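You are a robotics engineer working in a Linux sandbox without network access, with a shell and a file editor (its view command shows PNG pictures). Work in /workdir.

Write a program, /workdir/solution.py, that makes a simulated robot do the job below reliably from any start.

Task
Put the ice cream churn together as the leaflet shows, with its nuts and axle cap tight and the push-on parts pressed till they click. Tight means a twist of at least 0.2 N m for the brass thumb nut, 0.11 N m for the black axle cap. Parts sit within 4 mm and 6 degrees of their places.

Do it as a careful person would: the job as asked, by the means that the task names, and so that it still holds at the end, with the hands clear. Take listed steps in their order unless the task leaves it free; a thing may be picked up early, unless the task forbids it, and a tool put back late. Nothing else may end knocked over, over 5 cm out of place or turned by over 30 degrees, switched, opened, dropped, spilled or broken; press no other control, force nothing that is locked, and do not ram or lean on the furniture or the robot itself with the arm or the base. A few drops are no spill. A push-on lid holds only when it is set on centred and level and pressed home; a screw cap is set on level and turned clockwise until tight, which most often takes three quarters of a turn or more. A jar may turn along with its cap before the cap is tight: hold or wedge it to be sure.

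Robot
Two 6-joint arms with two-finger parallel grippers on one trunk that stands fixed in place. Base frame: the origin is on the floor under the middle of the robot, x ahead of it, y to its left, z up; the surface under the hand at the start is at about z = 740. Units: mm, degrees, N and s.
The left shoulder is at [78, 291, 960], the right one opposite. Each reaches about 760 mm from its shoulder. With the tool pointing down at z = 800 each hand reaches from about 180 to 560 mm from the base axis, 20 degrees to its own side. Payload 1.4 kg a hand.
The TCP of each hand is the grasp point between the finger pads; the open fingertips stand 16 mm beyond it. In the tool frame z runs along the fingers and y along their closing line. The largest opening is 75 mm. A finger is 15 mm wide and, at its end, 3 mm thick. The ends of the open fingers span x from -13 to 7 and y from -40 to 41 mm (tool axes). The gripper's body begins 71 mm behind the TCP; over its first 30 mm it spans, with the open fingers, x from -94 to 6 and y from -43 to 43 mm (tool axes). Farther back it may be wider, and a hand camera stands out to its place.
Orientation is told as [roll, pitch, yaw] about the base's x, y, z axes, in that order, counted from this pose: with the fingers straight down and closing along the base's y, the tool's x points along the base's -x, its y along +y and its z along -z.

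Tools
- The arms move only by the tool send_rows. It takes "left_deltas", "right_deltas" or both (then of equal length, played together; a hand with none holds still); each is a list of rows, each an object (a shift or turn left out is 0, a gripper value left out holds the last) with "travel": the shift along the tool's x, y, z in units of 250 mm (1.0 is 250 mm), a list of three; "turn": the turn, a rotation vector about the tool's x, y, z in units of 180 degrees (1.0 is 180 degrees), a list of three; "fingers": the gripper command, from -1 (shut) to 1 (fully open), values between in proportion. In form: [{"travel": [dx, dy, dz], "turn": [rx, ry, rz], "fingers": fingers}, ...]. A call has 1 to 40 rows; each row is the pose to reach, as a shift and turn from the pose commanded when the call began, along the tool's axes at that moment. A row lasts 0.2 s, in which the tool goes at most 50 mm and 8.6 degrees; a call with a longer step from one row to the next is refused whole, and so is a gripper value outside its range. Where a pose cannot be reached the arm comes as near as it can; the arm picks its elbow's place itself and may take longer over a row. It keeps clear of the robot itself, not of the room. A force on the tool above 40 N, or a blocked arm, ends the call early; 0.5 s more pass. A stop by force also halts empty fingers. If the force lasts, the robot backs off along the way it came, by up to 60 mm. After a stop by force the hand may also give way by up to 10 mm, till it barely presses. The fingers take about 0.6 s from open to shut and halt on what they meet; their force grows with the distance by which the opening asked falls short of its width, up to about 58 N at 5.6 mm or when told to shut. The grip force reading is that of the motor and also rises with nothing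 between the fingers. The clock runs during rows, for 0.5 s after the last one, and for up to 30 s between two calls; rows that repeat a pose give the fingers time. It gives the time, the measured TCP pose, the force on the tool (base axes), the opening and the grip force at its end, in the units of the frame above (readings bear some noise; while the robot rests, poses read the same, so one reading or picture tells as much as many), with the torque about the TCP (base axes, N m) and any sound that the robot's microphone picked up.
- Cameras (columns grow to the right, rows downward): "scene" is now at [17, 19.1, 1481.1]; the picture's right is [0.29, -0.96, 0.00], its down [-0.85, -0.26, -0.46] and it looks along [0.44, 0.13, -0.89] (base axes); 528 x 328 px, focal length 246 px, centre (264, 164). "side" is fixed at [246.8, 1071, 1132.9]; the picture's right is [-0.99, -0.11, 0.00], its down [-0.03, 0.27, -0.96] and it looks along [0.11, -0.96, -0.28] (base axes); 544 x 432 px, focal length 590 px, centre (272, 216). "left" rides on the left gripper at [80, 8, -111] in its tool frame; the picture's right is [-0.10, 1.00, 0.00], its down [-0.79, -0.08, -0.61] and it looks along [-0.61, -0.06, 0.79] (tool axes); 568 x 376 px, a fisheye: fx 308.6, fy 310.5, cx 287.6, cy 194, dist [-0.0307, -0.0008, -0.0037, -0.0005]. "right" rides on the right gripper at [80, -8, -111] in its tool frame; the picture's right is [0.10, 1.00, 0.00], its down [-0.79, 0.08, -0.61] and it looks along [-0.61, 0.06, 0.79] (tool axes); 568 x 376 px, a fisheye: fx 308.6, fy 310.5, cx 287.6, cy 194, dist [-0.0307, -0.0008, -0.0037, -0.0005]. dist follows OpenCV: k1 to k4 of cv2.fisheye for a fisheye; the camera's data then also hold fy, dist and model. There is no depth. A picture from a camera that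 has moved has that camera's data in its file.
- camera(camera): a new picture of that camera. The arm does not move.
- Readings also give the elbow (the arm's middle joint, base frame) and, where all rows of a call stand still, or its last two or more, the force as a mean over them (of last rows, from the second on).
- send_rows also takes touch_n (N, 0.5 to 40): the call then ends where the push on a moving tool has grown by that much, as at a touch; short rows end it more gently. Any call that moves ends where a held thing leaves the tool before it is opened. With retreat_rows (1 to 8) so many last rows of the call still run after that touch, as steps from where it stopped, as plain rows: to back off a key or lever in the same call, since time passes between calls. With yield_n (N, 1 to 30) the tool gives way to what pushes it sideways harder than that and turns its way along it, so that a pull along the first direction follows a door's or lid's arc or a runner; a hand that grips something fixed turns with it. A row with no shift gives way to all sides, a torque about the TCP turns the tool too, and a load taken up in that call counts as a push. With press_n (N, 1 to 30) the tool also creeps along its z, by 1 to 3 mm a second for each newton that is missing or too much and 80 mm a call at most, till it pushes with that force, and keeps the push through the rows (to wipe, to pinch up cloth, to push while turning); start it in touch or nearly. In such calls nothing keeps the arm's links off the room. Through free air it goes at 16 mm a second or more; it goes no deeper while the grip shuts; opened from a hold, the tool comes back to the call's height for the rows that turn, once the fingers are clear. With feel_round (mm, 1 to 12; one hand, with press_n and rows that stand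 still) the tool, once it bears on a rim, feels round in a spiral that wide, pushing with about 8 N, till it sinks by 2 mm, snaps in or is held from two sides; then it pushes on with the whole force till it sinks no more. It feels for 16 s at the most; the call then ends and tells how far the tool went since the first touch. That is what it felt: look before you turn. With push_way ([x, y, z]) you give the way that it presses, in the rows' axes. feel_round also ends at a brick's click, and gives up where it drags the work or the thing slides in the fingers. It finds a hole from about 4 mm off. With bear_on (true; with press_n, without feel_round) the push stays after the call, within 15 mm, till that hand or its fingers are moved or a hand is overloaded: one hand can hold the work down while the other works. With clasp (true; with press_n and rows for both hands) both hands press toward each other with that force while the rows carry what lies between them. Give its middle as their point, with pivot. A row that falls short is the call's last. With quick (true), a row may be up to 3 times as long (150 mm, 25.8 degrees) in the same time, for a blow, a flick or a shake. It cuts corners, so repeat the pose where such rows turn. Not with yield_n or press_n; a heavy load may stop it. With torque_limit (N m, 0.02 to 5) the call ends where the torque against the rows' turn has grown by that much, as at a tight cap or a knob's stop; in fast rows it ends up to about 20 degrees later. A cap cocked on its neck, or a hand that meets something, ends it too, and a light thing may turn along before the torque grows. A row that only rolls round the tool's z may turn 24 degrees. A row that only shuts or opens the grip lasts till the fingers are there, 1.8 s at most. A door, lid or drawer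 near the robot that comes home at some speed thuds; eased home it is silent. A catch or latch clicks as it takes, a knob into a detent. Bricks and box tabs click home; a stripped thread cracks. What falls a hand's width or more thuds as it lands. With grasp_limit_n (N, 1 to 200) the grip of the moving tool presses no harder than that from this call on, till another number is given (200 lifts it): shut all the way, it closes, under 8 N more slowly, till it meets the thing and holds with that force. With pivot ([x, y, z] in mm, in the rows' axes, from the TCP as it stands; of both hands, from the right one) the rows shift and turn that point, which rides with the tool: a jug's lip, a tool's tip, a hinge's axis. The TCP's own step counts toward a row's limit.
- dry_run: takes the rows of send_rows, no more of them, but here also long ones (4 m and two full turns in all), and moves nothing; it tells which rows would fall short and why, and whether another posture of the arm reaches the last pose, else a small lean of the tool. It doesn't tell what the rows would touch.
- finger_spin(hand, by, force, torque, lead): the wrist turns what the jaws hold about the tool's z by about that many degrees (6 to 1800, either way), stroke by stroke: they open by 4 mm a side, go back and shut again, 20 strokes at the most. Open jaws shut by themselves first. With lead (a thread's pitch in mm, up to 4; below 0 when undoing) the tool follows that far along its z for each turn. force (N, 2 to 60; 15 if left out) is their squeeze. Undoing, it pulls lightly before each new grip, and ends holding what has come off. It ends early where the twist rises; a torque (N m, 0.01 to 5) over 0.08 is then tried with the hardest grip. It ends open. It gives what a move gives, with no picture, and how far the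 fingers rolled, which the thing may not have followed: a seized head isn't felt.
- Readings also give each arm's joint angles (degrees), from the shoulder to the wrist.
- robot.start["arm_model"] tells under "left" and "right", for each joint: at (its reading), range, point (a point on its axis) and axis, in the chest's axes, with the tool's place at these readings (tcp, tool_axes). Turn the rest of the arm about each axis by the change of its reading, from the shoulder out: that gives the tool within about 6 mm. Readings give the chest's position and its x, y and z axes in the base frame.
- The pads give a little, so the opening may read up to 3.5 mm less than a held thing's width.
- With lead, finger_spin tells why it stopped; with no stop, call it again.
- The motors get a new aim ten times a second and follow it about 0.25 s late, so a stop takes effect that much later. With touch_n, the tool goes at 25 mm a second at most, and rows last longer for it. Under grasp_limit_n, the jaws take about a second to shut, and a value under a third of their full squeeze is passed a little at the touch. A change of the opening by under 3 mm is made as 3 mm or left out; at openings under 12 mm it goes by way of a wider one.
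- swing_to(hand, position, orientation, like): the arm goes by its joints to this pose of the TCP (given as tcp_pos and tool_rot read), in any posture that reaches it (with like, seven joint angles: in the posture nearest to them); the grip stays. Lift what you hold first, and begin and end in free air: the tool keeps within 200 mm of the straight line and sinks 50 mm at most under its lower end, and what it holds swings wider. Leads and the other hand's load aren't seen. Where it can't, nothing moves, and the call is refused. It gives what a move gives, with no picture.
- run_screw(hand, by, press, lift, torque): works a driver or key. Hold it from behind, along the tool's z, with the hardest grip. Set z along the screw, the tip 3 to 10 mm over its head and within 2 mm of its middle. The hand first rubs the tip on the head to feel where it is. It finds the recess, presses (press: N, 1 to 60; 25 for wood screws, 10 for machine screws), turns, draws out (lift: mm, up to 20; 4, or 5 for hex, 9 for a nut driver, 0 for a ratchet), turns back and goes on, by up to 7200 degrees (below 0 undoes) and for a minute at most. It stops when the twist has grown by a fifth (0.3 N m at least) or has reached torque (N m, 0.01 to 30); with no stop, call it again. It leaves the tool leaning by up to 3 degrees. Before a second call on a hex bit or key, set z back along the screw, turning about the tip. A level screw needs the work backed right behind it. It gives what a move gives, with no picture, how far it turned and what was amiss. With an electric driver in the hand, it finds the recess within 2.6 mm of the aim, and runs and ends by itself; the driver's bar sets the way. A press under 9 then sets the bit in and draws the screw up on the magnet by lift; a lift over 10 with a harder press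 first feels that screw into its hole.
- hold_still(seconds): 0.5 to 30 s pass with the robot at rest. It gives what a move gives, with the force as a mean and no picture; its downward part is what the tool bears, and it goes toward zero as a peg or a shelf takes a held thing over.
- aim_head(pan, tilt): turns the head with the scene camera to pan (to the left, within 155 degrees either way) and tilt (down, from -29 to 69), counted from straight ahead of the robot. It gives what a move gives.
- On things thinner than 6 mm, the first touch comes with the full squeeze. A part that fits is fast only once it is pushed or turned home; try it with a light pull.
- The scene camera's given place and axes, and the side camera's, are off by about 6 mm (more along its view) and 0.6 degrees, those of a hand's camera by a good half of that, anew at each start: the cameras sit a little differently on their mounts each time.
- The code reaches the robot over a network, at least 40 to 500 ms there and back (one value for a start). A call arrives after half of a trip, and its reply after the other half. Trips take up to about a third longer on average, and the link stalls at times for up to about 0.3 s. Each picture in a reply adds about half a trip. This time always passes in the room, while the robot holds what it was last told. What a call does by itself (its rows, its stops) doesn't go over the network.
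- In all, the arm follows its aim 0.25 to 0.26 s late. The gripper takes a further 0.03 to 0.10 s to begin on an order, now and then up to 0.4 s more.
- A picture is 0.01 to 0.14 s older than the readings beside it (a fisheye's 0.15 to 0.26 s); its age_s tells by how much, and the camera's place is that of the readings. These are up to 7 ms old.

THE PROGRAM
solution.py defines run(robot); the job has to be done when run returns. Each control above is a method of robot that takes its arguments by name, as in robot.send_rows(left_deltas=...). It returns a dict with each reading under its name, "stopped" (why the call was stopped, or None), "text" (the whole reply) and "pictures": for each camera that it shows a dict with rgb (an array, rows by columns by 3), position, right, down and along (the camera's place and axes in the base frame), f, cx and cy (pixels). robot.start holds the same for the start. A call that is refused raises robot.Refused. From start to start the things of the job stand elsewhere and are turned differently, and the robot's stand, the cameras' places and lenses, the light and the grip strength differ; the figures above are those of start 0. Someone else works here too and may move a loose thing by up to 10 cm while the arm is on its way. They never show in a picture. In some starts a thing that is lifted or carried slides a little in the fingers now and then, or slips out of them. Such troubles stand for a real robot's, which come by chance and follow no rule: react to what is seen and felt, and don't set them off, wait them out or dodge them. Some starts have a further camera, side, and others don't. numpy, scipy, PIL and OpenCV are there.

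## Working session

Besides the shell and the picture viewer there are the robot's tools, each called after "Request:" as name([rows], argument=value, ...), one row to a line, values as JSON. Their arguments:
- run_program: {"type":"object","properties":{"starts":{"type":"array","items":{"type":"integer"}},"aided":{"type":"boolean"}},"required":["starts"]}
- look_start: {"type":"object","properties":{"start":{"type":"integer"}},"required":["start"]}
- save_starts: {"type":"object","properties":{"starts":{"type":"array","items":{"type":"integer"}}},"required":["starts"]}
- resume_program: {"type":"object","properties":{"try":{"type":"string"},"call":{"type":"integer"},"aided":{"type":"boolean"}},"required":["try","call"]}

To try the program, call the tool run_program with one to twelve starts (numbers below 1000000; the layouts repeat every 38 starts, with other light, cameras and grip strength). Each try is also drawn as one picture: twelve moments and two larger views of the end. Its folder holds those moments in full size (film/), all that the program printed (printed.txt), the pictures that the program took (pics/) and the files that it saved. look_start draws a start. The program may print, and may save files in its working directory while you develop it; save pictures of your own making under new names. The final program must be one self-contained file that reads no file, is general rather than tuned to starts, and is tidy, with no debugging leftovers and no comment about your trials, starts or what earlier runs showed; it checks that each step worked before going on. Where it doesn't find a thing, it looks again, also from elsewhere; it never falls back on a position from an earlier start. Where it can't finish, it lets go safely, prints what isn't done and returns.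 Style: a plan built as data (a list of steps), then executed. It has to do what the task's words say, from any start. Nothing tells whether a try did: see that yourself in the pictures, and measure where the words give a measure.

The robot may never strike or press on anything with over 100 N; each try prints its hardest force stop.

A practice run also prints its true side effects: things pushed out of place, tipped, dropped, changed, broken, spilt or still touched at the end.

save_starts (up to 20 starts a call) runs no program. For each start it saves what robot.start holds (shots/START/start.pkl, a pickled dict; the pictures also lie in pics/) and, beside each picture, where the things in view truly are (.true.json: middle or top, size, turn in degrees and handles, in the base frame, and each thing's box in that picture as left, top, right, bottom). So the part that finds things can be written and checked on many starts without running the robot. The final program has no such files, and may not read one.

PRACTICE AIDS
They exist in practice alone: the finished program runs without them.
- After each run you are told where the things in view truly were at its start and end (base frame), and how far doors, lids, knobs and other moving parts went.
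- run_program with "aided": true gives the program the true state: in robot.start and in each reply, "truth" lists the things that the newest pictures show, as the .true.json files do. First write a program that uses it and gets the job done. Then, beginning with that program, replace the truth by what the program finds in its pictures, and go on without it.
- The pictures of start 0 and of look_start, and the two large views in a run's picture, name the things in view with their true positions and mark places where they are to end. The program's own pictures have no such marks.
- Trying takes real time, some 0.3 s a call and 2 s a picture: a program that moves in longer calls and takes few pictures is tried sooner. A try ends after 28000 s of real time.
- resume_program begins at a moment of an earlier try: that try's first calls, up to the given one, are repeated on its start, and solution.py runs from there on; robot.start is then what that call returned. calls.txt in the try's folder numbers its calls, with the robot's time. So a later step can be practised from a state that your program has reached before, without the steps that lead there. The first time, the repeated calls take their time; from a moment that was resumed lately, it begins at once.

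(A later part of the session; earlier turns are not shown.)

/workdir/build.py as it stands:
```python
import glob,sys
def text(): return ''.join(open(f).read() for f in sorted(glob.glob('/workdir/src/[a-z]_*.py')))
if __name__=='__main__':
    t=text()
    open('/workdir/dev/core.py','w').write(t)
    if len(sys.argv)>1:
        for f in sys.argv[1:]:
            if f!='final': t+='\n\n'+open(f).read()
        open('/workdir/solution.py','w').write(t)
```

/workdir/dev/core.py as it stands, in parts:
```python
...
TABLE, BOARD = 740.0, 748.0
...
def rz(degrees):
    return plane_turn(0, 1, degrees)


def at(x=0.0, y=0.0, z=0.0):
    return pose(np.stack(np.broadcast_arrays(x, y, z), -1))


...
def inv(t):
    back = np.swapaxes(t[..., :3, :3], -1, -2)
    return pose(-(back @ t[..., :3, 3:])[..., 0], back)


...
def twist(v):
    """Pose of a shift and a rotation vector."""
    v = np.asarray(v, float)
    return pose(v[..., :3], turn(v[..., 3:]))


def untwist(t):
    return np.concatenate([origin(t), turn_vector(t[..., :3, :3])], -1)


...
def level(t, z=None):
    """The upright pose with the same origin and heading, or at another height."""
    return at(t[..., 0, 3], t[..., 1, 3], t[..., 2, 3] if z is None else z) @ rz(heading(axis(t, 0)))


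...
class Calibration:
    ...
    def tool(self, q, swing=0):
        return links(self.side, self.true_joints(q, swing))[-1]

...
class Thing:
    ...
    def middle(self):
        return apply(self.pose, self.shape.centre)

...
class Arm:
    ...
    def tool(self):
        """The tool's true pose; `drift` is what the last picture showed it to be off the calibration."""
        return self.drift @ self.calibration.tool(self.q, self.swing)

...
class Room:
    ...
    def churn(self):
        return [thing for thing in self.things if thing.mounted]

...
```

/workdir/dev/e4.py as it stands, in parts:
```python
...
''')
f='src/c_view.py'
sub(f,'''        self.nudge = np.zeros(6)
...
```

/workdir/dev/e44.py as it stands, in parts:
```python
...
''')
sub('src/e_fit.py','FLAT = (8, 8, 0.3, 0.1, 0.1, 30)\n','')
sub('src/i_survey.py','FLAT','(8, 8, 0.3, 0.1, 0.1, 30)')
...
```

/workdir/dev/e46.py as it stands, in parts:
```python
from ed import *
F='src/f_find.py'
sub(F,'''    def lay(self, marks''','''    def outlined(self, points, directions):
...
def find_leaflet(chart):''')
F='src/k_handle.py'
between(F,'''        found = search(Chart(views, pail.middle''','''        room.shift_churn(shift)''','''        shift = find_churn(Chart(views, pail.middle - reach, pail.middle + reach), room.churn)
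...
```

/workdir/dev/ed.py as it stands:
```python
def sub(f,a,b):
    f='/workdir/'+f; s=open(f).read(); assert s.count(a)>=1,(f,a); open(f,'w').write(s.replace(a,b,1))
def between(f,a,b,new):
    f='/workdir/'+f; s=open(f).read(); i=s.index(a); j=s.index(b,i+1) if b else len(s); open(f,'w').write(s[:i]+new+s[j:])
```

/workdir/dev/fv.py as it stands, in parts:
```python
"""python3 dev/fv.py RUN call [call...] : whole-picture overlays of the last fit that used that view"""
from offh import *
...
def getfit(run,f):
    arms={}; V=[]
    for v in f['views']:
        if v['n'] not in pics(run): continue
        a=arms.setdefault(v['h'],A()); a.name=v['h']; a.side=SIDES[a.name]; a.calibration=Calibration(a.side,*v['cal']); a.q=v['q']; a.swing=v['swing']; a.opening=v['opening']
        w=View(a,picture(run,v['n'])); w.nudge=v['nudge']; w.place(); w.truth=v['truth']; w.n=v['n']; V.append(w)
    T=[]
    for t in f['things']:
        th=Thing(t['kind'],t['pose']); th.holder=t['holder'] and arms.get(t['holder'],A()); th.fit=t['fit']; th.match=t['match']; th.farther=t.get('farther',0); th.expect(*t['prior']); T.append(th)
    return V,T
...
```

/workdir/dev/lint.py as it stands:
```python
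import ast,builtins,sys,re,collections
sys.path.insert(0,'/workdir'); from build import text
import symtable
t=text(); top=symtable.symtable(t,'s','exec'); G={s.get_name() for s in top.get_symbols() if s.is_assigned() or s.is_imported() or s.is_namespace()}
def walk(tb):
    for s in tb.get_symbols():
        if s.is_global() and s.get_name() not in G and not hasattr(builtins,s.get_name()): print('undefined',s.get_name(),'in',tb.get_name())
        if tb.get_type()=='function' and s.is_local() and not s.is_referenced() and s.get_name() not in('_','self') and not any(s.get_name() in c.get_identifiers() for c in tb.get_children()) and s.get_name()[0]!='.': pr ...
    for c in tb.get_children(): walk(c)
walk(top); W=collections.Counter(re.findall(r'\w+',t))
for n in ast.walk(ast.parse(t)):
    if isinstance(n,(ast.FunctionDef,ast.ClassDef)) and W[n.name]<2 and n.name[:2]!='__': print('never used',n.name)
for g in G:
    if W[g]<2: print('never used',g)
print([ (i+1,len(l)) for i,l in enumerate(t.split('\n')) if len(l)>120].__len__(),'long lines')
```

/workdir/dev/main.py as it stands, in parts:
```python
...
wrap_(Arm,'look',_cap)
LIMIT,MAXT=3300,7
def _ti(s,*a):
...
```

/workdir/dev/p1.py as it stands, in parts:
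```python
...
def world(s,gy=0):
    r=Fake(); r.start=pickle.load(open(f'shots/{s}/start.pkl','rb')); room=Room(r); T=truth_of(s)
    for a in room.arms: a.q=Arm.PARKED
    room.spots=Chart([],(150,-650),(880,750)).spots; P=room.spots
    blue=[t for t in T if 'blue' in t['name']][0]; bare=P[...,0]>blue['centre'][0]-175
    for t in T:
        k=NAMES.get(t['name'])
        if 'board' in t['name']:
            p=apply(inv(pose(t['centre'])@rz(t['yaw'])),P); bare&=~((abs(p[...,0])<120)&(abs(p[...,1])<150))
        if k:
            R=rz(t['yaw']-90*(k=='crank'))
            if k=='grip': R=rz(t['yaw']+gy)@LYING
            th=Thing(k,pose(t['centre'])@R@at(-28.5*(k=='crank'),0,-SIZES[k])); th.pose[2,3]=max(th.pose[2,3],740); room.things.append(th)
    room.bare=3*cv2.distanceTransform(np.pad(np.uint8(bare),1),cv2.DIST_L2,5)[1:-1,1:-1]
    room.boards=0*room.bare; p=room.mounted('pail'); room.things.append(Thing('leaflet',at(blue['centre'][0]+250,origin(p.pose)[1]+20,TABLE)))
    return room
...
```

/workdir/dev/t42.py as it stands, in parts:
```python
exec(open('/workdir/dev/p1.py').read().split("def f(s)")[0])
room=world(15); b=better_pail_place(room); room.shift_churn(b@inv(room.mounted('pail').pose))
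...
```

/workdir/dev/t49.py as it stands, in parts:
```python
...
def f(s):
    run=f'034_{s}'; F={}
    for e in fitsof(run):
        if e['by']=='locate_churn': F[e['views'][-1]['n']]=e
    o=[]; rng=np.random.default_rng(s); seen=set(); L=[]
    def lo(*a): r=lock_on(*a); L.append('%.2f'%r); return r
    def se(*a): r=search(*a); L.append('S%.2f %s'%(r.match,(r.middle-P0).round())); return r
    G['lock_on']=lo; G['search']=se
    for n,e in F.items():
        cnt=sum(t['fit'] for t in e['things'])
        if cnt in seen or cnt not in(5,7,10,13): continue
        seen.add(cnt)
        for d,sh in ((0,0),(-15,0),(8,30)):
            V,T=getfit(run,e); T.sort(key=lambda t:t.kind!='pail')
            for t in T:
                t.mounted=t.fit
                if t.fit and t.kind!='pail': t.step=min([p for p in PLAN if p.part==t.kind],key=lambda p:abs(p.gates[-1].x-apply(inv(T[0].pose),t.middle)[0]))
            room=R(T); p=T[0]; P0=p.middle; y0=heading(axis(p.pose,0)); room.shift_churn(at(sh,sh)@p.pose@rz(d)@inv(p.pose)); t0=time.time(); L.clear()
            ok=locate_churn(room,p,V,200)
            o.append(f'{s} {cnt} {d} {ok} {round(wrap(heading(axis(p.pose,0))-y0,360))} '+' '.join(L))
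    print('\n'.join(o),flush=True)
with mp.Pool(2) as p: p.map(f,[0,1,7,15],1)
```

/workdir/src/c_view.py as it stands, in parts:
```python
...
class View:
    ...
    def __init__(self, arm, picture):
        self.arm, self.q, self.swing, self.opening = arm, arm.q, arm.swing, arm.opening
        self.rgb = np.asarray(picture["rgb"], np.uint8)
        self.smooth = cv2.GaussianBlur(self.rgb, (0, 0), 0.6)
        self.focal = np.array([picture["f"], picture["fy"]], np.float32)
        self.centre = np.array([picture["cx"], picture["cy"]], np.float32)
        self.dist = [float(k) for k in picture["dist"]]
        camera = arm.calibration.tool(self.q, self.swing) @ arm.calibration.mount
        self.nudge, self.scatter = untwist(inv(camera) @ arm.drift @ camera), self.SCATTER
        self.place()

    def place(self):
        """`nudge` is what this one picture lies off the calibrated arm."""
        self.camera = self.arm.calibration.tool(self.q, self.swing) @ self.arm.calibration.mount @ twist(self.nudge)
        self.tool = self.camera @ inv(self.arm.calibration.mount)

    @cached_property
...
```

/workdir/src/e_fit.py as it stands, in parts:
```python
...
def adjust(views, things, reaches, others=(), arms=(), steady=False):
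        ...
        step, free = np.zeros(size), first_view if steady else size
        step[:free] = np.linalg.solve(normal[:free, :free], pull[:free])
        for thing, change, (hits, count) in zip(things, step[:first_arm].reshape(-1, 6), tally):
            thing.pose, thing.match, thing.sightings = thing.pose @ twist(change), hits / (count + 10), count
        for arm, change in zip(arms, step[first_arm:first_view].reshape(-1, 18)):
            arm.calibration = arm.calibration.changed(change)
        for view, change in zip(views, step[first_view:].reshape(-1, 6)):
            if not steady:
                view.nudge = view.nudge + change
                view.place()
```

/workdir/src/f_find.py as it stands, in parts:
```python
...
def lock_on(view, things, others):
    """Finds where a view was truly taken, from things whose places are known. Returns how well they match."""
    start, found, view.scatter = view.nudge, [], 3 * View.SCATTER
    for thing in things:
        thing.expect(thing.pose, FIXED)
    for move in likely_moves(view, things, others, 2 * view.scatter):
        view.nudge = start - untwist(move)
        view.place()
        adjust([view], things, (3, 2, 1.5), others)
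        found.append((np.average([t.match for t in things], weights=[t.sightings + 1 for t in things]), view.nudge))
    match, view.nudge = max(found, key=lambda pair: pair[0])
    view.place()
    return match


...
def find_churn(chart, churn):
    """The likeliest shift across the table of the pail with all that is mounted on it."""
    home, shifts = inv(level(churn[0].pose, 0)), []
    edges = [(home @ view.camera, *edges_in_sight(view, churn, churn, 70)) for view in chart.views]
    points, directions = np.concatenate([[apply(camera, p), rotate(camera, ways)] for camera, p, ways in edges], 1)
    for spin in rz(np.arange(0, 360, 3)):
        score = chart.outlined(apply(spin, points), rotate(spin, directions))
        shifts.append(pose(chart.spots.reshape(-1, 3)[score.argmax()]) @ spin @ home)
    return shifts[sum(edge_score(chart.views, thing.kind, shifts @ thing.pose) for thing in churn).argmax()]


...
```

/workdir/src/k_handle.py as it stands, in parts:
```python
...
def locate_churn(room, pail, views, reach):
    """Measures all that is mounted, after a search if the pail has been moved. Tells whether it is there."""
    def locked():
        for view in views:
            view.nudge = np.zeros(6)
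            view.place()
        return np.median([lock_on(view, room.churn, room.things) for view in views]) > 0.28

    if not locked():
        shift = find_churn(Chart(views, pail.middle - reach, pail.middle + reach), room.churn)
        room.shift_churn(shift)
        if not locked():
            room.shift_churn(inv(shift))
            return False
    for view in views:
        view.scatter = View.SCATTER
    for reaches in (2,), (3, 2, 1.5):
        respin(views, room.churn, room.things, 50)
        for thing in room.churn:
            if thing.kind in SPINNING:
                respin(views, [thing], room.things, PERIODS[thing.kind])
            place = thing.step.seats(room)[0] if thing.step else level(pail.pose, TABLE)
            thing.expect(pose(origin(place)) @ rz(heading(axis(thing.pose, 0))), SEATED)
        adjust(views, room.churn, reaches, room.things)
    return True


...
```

```bash
cd /workdir/dev && cat > e47.py <<'E'
from ed import *
F='src/k_handle.py'
between(F,'''    def locked():''','''    if not locked():''','''    def locked():
        if np.median([lock_on(view, room.churn, room.things) for view in views]) > 0.28:
            return True
        for view in views:
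            view.place(np.zeros(6))
        return False

''')
sub('src/f_find.py','rz(np.arange(0, 360, 3)):\n        score = chart','rz(np.arange(-90, 90, 3)):\n        score = chart')
sub('src/f_find.py','''        view.nudge = start - untwist(move)
        view.place()
''','''        view.place(start - untwist(move))
''')
sub('src/f_find.py','''    match, view.nudge = max(found, key=lambda pair: pair[0])
    view.place()
''','''    match, nudge = max(found, key=lambda pair: pair[0])
    view.place(nudge)
''')
sub('src/e_fit.py','''                view.nudge = view.nudge + change
                view.place()
''','''                view.place(view.nudge + change)
''')
sub('src/c_view.py','''        self.nudge, self.scatter = untwist(inv(camera) @ arm.drift @ camera), self.SCATTER
        self.place()

    def place(self):
        """`nudge` is what this one picture lies off the calibrated arm."""
        self.camera = self.arm.calibration.tool(self.q, self.swing) @ self.arm.calibration.mount @ twist(self.nudge)
        self.tool = self.camera @ inv(self.arm.calibration.mount)
''','''        self.scatter = self.SCATTER
        self.place(untwist(inv(camera) @ arm.drift @ camera))

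    def place(self, nudge):
        """`nudge` is what this one picture lies off the calibrated arm."""
        mount = self.arm.calibration.mount
        self.nudge, self.camera = nudge, self.arm.calibration.tool(self.q, self.swing) @ mount @ twist(nudge)
        self.tool = self.camera @ inv(mount)
''')
sub('src/c_view.py','            view.place()\n','            view.place(view.nudge)\n')
sub('dev/fv.py',"w.nudge=v['nudge']; w.place()","w.place(v['nudge'])")
E
python3 e47.py; grep -n "place()" ../src/* hooks.py main.py; sed -i 's/for d,sh in ((0,0),(-15,0),(8,30))/for d,sh in ((-15,0),(8,30),(25,-65))/; s/not in(5,7,10,13)/not in(1,3,5,7,10,13)/; s/\[0,1,7,15\]/[1,7,15,19]/' t49.py; sed -i "s/' '.join(L))/' '.join(L)+' %.1fs'%(time.time()-t0))/" t49.py; python3 t49.py | awk '{print}' | grep -v "True 0 " ; python3 t49.py | tail -8
```

```text
1 1 8 True -180 0.03 0.06 0.05 0.48 0.46 0.44 0.9s
1 1 25 True -180 0.05 0.03 0.04 0.48 0.46 0.45 0.8s
1 3 8 True 180 0.08 0.05 0.08 0.32 0.36 0.38 1.3s
1 3 25 True 180 0.03 0.02 0.04 0.33 0.31 0.35 1.3s
1 5 -15 False -15 0.19 0.23 0.26 0.20 0.22 0.21 1.3s
1 5 8 False 8 0.05 0.04 0.03 0.19 0.21 0.21 1.3s
1 5 25 False 25 0.03 0.04 0.04 0.20 0.22 0.21 1.3s
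1 7 -15 False -15 0.19 0.24 0.19 0.24 0.22 0.26 1.5s
1 7 8 False 8 0.05 0.04 0.07 0.23 0.22 0.26 1.5s
1 7 25 False 25 0.03 0.04 0.03 0.23 0.22 0.28 1.5s
1 10 -15 False -15 0.20 0.17 0.15 0.15 0.20 0.17 2.0s
1 10 8 False 8 0.05 0.05 0.04 0.15 0.21 0.17 2.1s
1 10 25 False 25 0.02 0.03 0.04 0.18 0.20 0.17 2.1s
1 13 -15 False -15 0.26 0.17 0.13 0.25 0.17 0.11 2.7s
1 13 8 False 8 0.10 0.04 0.06 0.15 0.13 0.11 2.6s
1 13 25 False 25 0.08 0.04 0.02 0.23 0.13 0.09 2.6s
7 1 8 True -180 0.06 0.05 0.04 0.42 0.42 0.42 0.9s
7 1 25 True 180 0.04 0.02 0.03 0.39 0.42 0.37 0.9s
15 1 8 True -180 0.05 0.10 0.07 0.48 0.52 0.48 1.0s
15 1 25 True -180 0.05 0.02 0.02 0.47 0.50 0.45 1.0s
19 7 8 True 0 0.06 0.06 0.09 0.54 0.59 0.53 1.8s
19 7 25 True 0 0.04 0.05 0.04 0.54 0.59 0.53 1.9s
19 10 -15 True 0 0.16 0.20 0.22 0.47 0.44 0.45 2.4s
19 10 8 True 0 0.07 0.08 0.06 0.47 0.43 0.45 2.4s
19 10 25 True 0 0.04 0.05 0.07 0.47 0.44 0.45 2.3s
19 13 -15 True 0 0.21 0.14 0.21 0.45 0.48 0.50 3.1s
19 13 8 True 0 0.08 0.06 0.08 0.45 0.48 0.50 3.1s
19 13 25 True 0 0.05 0.07 0.06 0.45 0.48 0.49 2.9s
```

```bash
cd /workdir/dev && python3 - <<'E'
from ed import *
sub('src/f_find.py','home, shifts = inv(level(churn[0].pose, 0)), []','home, shifts = at(*-churn[0].middle[:2]), []')
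E
sed -i 's/\[1,7,15,19\]/[1,7,15,19,24,37]/' t49.py; python3 t49.py > /tmp/o.txt; wc -l /tmp/o.txt; grep -v "True 0 " /tmp/o.txt; awk 'NF>9{print $10}' /tmp/o.txt | sort | head -5 | xargs
python3 - <<'E'
from ed import *
sub('dev/p1.py','room.boards=0*room.bare; ',"room.board=at(*blue['centre'][:2],TABLE)@rz(blue['yaw']); ")
E
timeout 560 python3 p1.py > /tmp/p1.txt 2>&1; cat /tmp/p1.txt
```

```text
108 /tmp/o.txt
0.30 0.35 0.36 0.37 0.37
1: [drag 85/0 c1 L396 R431] caL2/0 daL2/10 liL2/10 brL2/10 nuR3/10(l180/0) nuR2/10(r180/0) smR3/5 laR2/10 coR2/10 crR3/10 caR2/10(r180/5) grR6/50 2s
0: [drag 178/30 c1 L307 R466] caL2/10 daL2/10 liL1/5 brL3/10 nuL3/25(l180/0) nuL4/30(l180/0) smR3/10 laL2/10 coR3/20 crL2/5 caR3/15(l180/0) grR2>R6/45 14s
3: [drag 143/0 c1 L447 R431] caL2/15 daL6/35 liL2/5 brL2/10 nuR4/15(l141/20) nuR2/0(l180/0) smR3/5 laR2/5 coR2/10 crR2/5 caR2/5(r180/5) grR6/45 2s
4: [drag 92/45 c2 L441 R565] caL4/30 daL17>L2/15 liL2/10 brL2/10 nuL6/35(l144/20) nuR3/10(l180/0) smR4>L6/30 laL4/25 coR5/30 crR4>R4/25 caL3/20(l159/5) grR6/40 3s
2: [drag 92/60 c2 L368 R488] caL2/0 daL3/20 liL1/0 brL2/0 nuL2/5(l180/0) nuR3/10(l180/0) smR3/10 laL2/10 coR4/20 crR5/25 caR4/25(l180/0) grR3>L5/40 20s
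6: [drag 100/0 c1 L386 R432] caL2/10 daL2/10 liL2/5 brL3/15 nuR4/25(l180/0) nuR3/25(l180/0) smR3/10 laR2/15 coR2/15 crR3/10 caR2/15(l180/5) grL6/45 2s
7: [drag 78/-30 c1 L301 R500] caL2/0 daL2/5 liL1/5 brL1/5 nuL2/5(l180/0) nuL2/0(l180/0) smR3/10 laL2/5 coR3/20 crR3/15 caR2/15(l180/0) grR3>L5/40 15s
5: [drag 92/0 c1 L388 R436] caL2/10 daL2/15 liL2/0 brL2/5 nuR2/15(r180/0) nuL2/5(l180/0) smR3/5 laR3/15 coR2/15 crR4/20 caR2/15(l180/0) grR7>L5/40 23s
9: [drag 170/0 c1 L434 R458] caL3/20 daL2/20 liL2/10 brL2/10 nuR2/5(r180/5) nuR3/15(l180/0) smR3/10 laR2/20 coR2/15 crR4/15 caR2/15(l180/5) grR6/40 1s
10: [drag 41/60 c2 L467 R510] caL2/15 daL3/20 liL2/10 brL3/5 nuL4/25(l135/40) nuR2/5(l180/0) smR4/20 laR3/15 coR3/20 crR3/15 caR2/15(l147/15) grR3>L5/45 19s
11: caL2/15 daL2/15 liL2/10 brL2/5 nuR6/35(l147/15) nuR2/5(l180/0) smR4/15 laR2/15 coR2/15 crR3/5 caR2/10(l180/5) grR6/45 1s
8: [drag 122/30 c1 L424 R475] caL10>L2/10 daL2/15 liL2/10 brL2/5 nuR2/0(l180/0) nuL5/30(l153/10) smR3/10 laR2/10 coR2/15 crR3/5 caR2/10(l180/5) grR8>R5/40 27s
13: [drag 161/-60 c1 L349 R511] caL3/20 daL2/20 liL2/5 brL1/5 nuL2/5(l180/0) nuR2/5(l180/0) smL2/5 laL2/5 coR3/20 crR3/15 caR3/20(l180/0) grR6/40 1s
14: [drag 130/30 c1 L327 R516] caL3/25 daL2/15 liL1/5 brL2/0 nuL2/5(l180/0) nuL2/0(l180/0) smR4/20 laL2/5 coL3/20 crL3/15 caL4/25(l180/0) grL7/45 1s
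12: [drag 165/0 c1 L428 R429] caL2/10 daL4/30 liL2/10 brL2/10 nuR2/5(r180/5) nuR2/5(l180/0) smR3/5 laR2/15 coR4/0 crR3/10 caR3/25(r165/10) grR13>R5/45 21s
15: [drag 208/-60 c2 L402 R510] caL12>L2/10 daL3/25 liL2/10 brL2/0 nuL3/15(l180/0) nuR2/5(l180/0) smR4/15 laL3/15 coR1>L4/20 crR2>L3/20 caR5/30(l180/5) grR12>L5/40 30s
16: [drag 130/0 c1 L469 R448] caL3/20 daL3/20 liL2/10 brL2/15 nuR2/0(l180/0) nuR4/20(r135/35) smR3/5 laR2/15 coR2/10 crR3/10 caR2/15(r180/5) grR3>R5/40 16s
17: [drag 117/0 c1 L432 R460] caL3/25 daL3/25 liL2/10 brL2/5 nuR2/0(r180/0) nuR5/30(l180/10) smR3/5 laR3/20 coR3/20 crR4/15 caR3/20(l153/15) grR4>R6/40 18s
18: [drag 202/0 c3 L438 R444] caL3/20 daL5/35 liL2/10 brL2/10 nuR2/5(l180/0) nuR3/10(r138/30) smR3/5 laR2/10 coR2/10 crR5/10 caR2/5(l180/5) grR2>R5/45 19s
19: [drag 98/0 c1 L424 R439] caL2/0 daL3/20 liL2/10 brL2/0 nuR4/25(l180/5) nuR2/5(r180/0) smR3/5 laR3/20 coR2/15 crR3/15 caR2/15(l180/5) grR2>R6/40 17s
20: [drag 135/0 c1 L412 R440] caL3/20 daL3/20 liL2/10 brL2/0 nuR2/0(l180/0) nuR4/15(l180/5) smR3/0 laR2/5 coR2/10 crR2/5 caR2/5(l180/5) grR3>R5/40 14s
21: [drag 162/0 c1 L365 R471] caL4/30 daL2/10 liL1/5 brL2/0 nuL2/0(l180/0) nuR5/30(l180/0) smR3/10 laL2/15 coR4/20 crR4/25 caR3/20(l180/0) grR7>R5/40 25s
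22: [drag 122/0 c1 L430 R430] caL6/40 daL2/15 liL2/10 brL2/10 nuR3/20(l147/15) nuR2/5(l180/0) smR3/5 laR2/15 coR2/15 crR3/10 caR2/10(l147/15) grR8>R6/40 25s
24: [drag 108/0 c1 L359 R447] caL4/30 daL2/15 liL1/5 brL2/5 nuL2/5(l180/0) nuR2/5(l180/5) smR3/5 laL2/5 coR2/10 crR3/15 caR2/15(l180/0) grR2>L5/45 13s
25: [drag 136/-60 c1 L367 R503] caL2/0 daL2/10 liL2/0 brL2/0 nuR2/5(l180/0) nuL2/5(l180/0) smR4/15 laL2/15 coR3/20 crR3/15 caR3/15(l180/0) grL5/40 2s
26: [drag 112/0 c1 L331 R447] caL2/10 daL2/15 liL1/5 brL2/5 nuL2/0(l180/0) nuL2/10(l180/0) smR3/10 laL2/5 coR2/15 crR3/15 caR3/20(l180/0) grL6/45 2s
23: [drag 160/0 c2 L431 R502] caL2/15 daL2/15 liL2/10 brL2/5 nuL3/15(l159/10) nuR3/10(l180/0) smR3/15 laR2/15 coR3/20 crR4/15 caR2/15(l180/5) grR6>R5/45 20s
27: [drag 165/0 c2 L464 R444] caL2/15 daL12>L2/15 liL2/10 brL2/10 nuR2/5(l180/0) nuR5/35(l129/35) smR3/5 laR2/5 coR2/10 crR3/5 caR2/5(r180/5) grR4>R6/40 20s
28: [drag 158/0 c1 L302 R535] caL5/35 daL2/10 liL1/5 brL2/15 nuL2/5(l180/0) nuL2/15(l180/0) smL3/10 laL2/5 coL2/10 crL2/0 caL2/10(l180/0) grL6>L5/45 21s
29: caL2/15 daL2/15 liL2/5 brL3/5 nuR3/15(l180/0) nuR3/5(r177/10) smR3/10 laR2/15 coR5/15 crR3/15 caR2/15(l180/5) grR2>L5/40 13s
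30: [drag 192/-15 c1 L273 R538] caL2/5 daL2/5 liL1/5 brL1/0 nuR3/15(l180/0) nuL2/0(l180/0) smL3/15 laL2/5 coL2/15 crL2/5 caL2/5(l180/0) grL2>L5/40 18s
31: [drag 133/0 c2 L458 R464] caL2/15 daL3/20 liL2/15 brL2/5 nuR6/20(l135/15) nuR2/0(r180/0) smR3/10 laR2/10 coR2/15 crR3/5 caR2/10(r168/10) grR8>L5/40 27s
32: [drag 127/-45 c1 L353 R487] caL3/20 daL2/20 liL1/0 brL1/0 nuR2/5(l180/0) nuL2/0(l180/0) smR3/15 laR4/25 coR4/25 crL4/15 caL2/10(l180/0) grR8>L5/40 25s
33: [drag 104/30 c1 L375 R483] caL2/0 daL2/15 liL1/10 brL2/0 nuL3/0(l180/0) nuR2/5(l180/0) smR3/10 laR2/10 coR2/15 crR3/10 caR2/10(l180/0) grR3>L5/40 15s
35: [drag 153/0 c1 L431 R424] caL4/30 daL2/15 liL2/10 brL2/10 nuR2/10(l180/0) nuR2/5(r180/5) smR3/5 laR2/15 coR2/5 crR3/10 caR2/15(l180/5) grR6/40 2s
36: [drag 204/-60 c2 L400 R492] caL3/25 daL2/20 liL2/10 brL2/0 nuL3/15(l180/0) nuR2/0(l180/0) smL4/20 laR2/10 coR3/15 crR3/10 caR2/10(l180/5) grR7>R5/40 23s
34: [drag 180/0 c3 L445 R446] caL3/25 daL3/25 liL2/15 brL2/5 nuR2/5(r180/0) nuR4/25(l180/5) smR3/5 laR3/20 coR2/15 crR3/15 caR3/20(l150/10) grR14>R1>R6/40 50s
37: [drag 100/60 c2 L392 R537] caL5/30 daL5/30 liL2/5 brL2/5 nuL2/0(l180/5) nuL2/0(l180/0) smL3/5 laL3/20 coR5/25 crR2>L3/5 caR3/15(l180/0) grR13>L5/40 32s
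```

```bash
cd /workdir && sed -i 's/^LIMIT,MAXT=3300,7/LIMIT,MAXT=3600,12/' dev/main.py && python3 build.py dev/hooks.py dev/main.py && python3 dev/lint.py 2>&1 | tail -20; df -h /workdir | tail -1; du -sh runs
```

```text
unused q in camera_slopes
unused swing in camera_slopes
unused points in calibrate_mount
unused directions in calibrate_mount
unused reach in calibrate_mount
unused others in edges_in_sight
unused twins in search
unused tools in margin
unused rest in glide
unused marks in glide
unused lags in move
unused opening in hand_balls
unused z in hand_balls
unused robot in __init__
unused things in others
unused gap in route
unused chart in survey_again
unused gone in scraping
unused kinds in align
12 long lines
/dev/vda        252G  4.6G   77G   6% /
3.0G	runs
```

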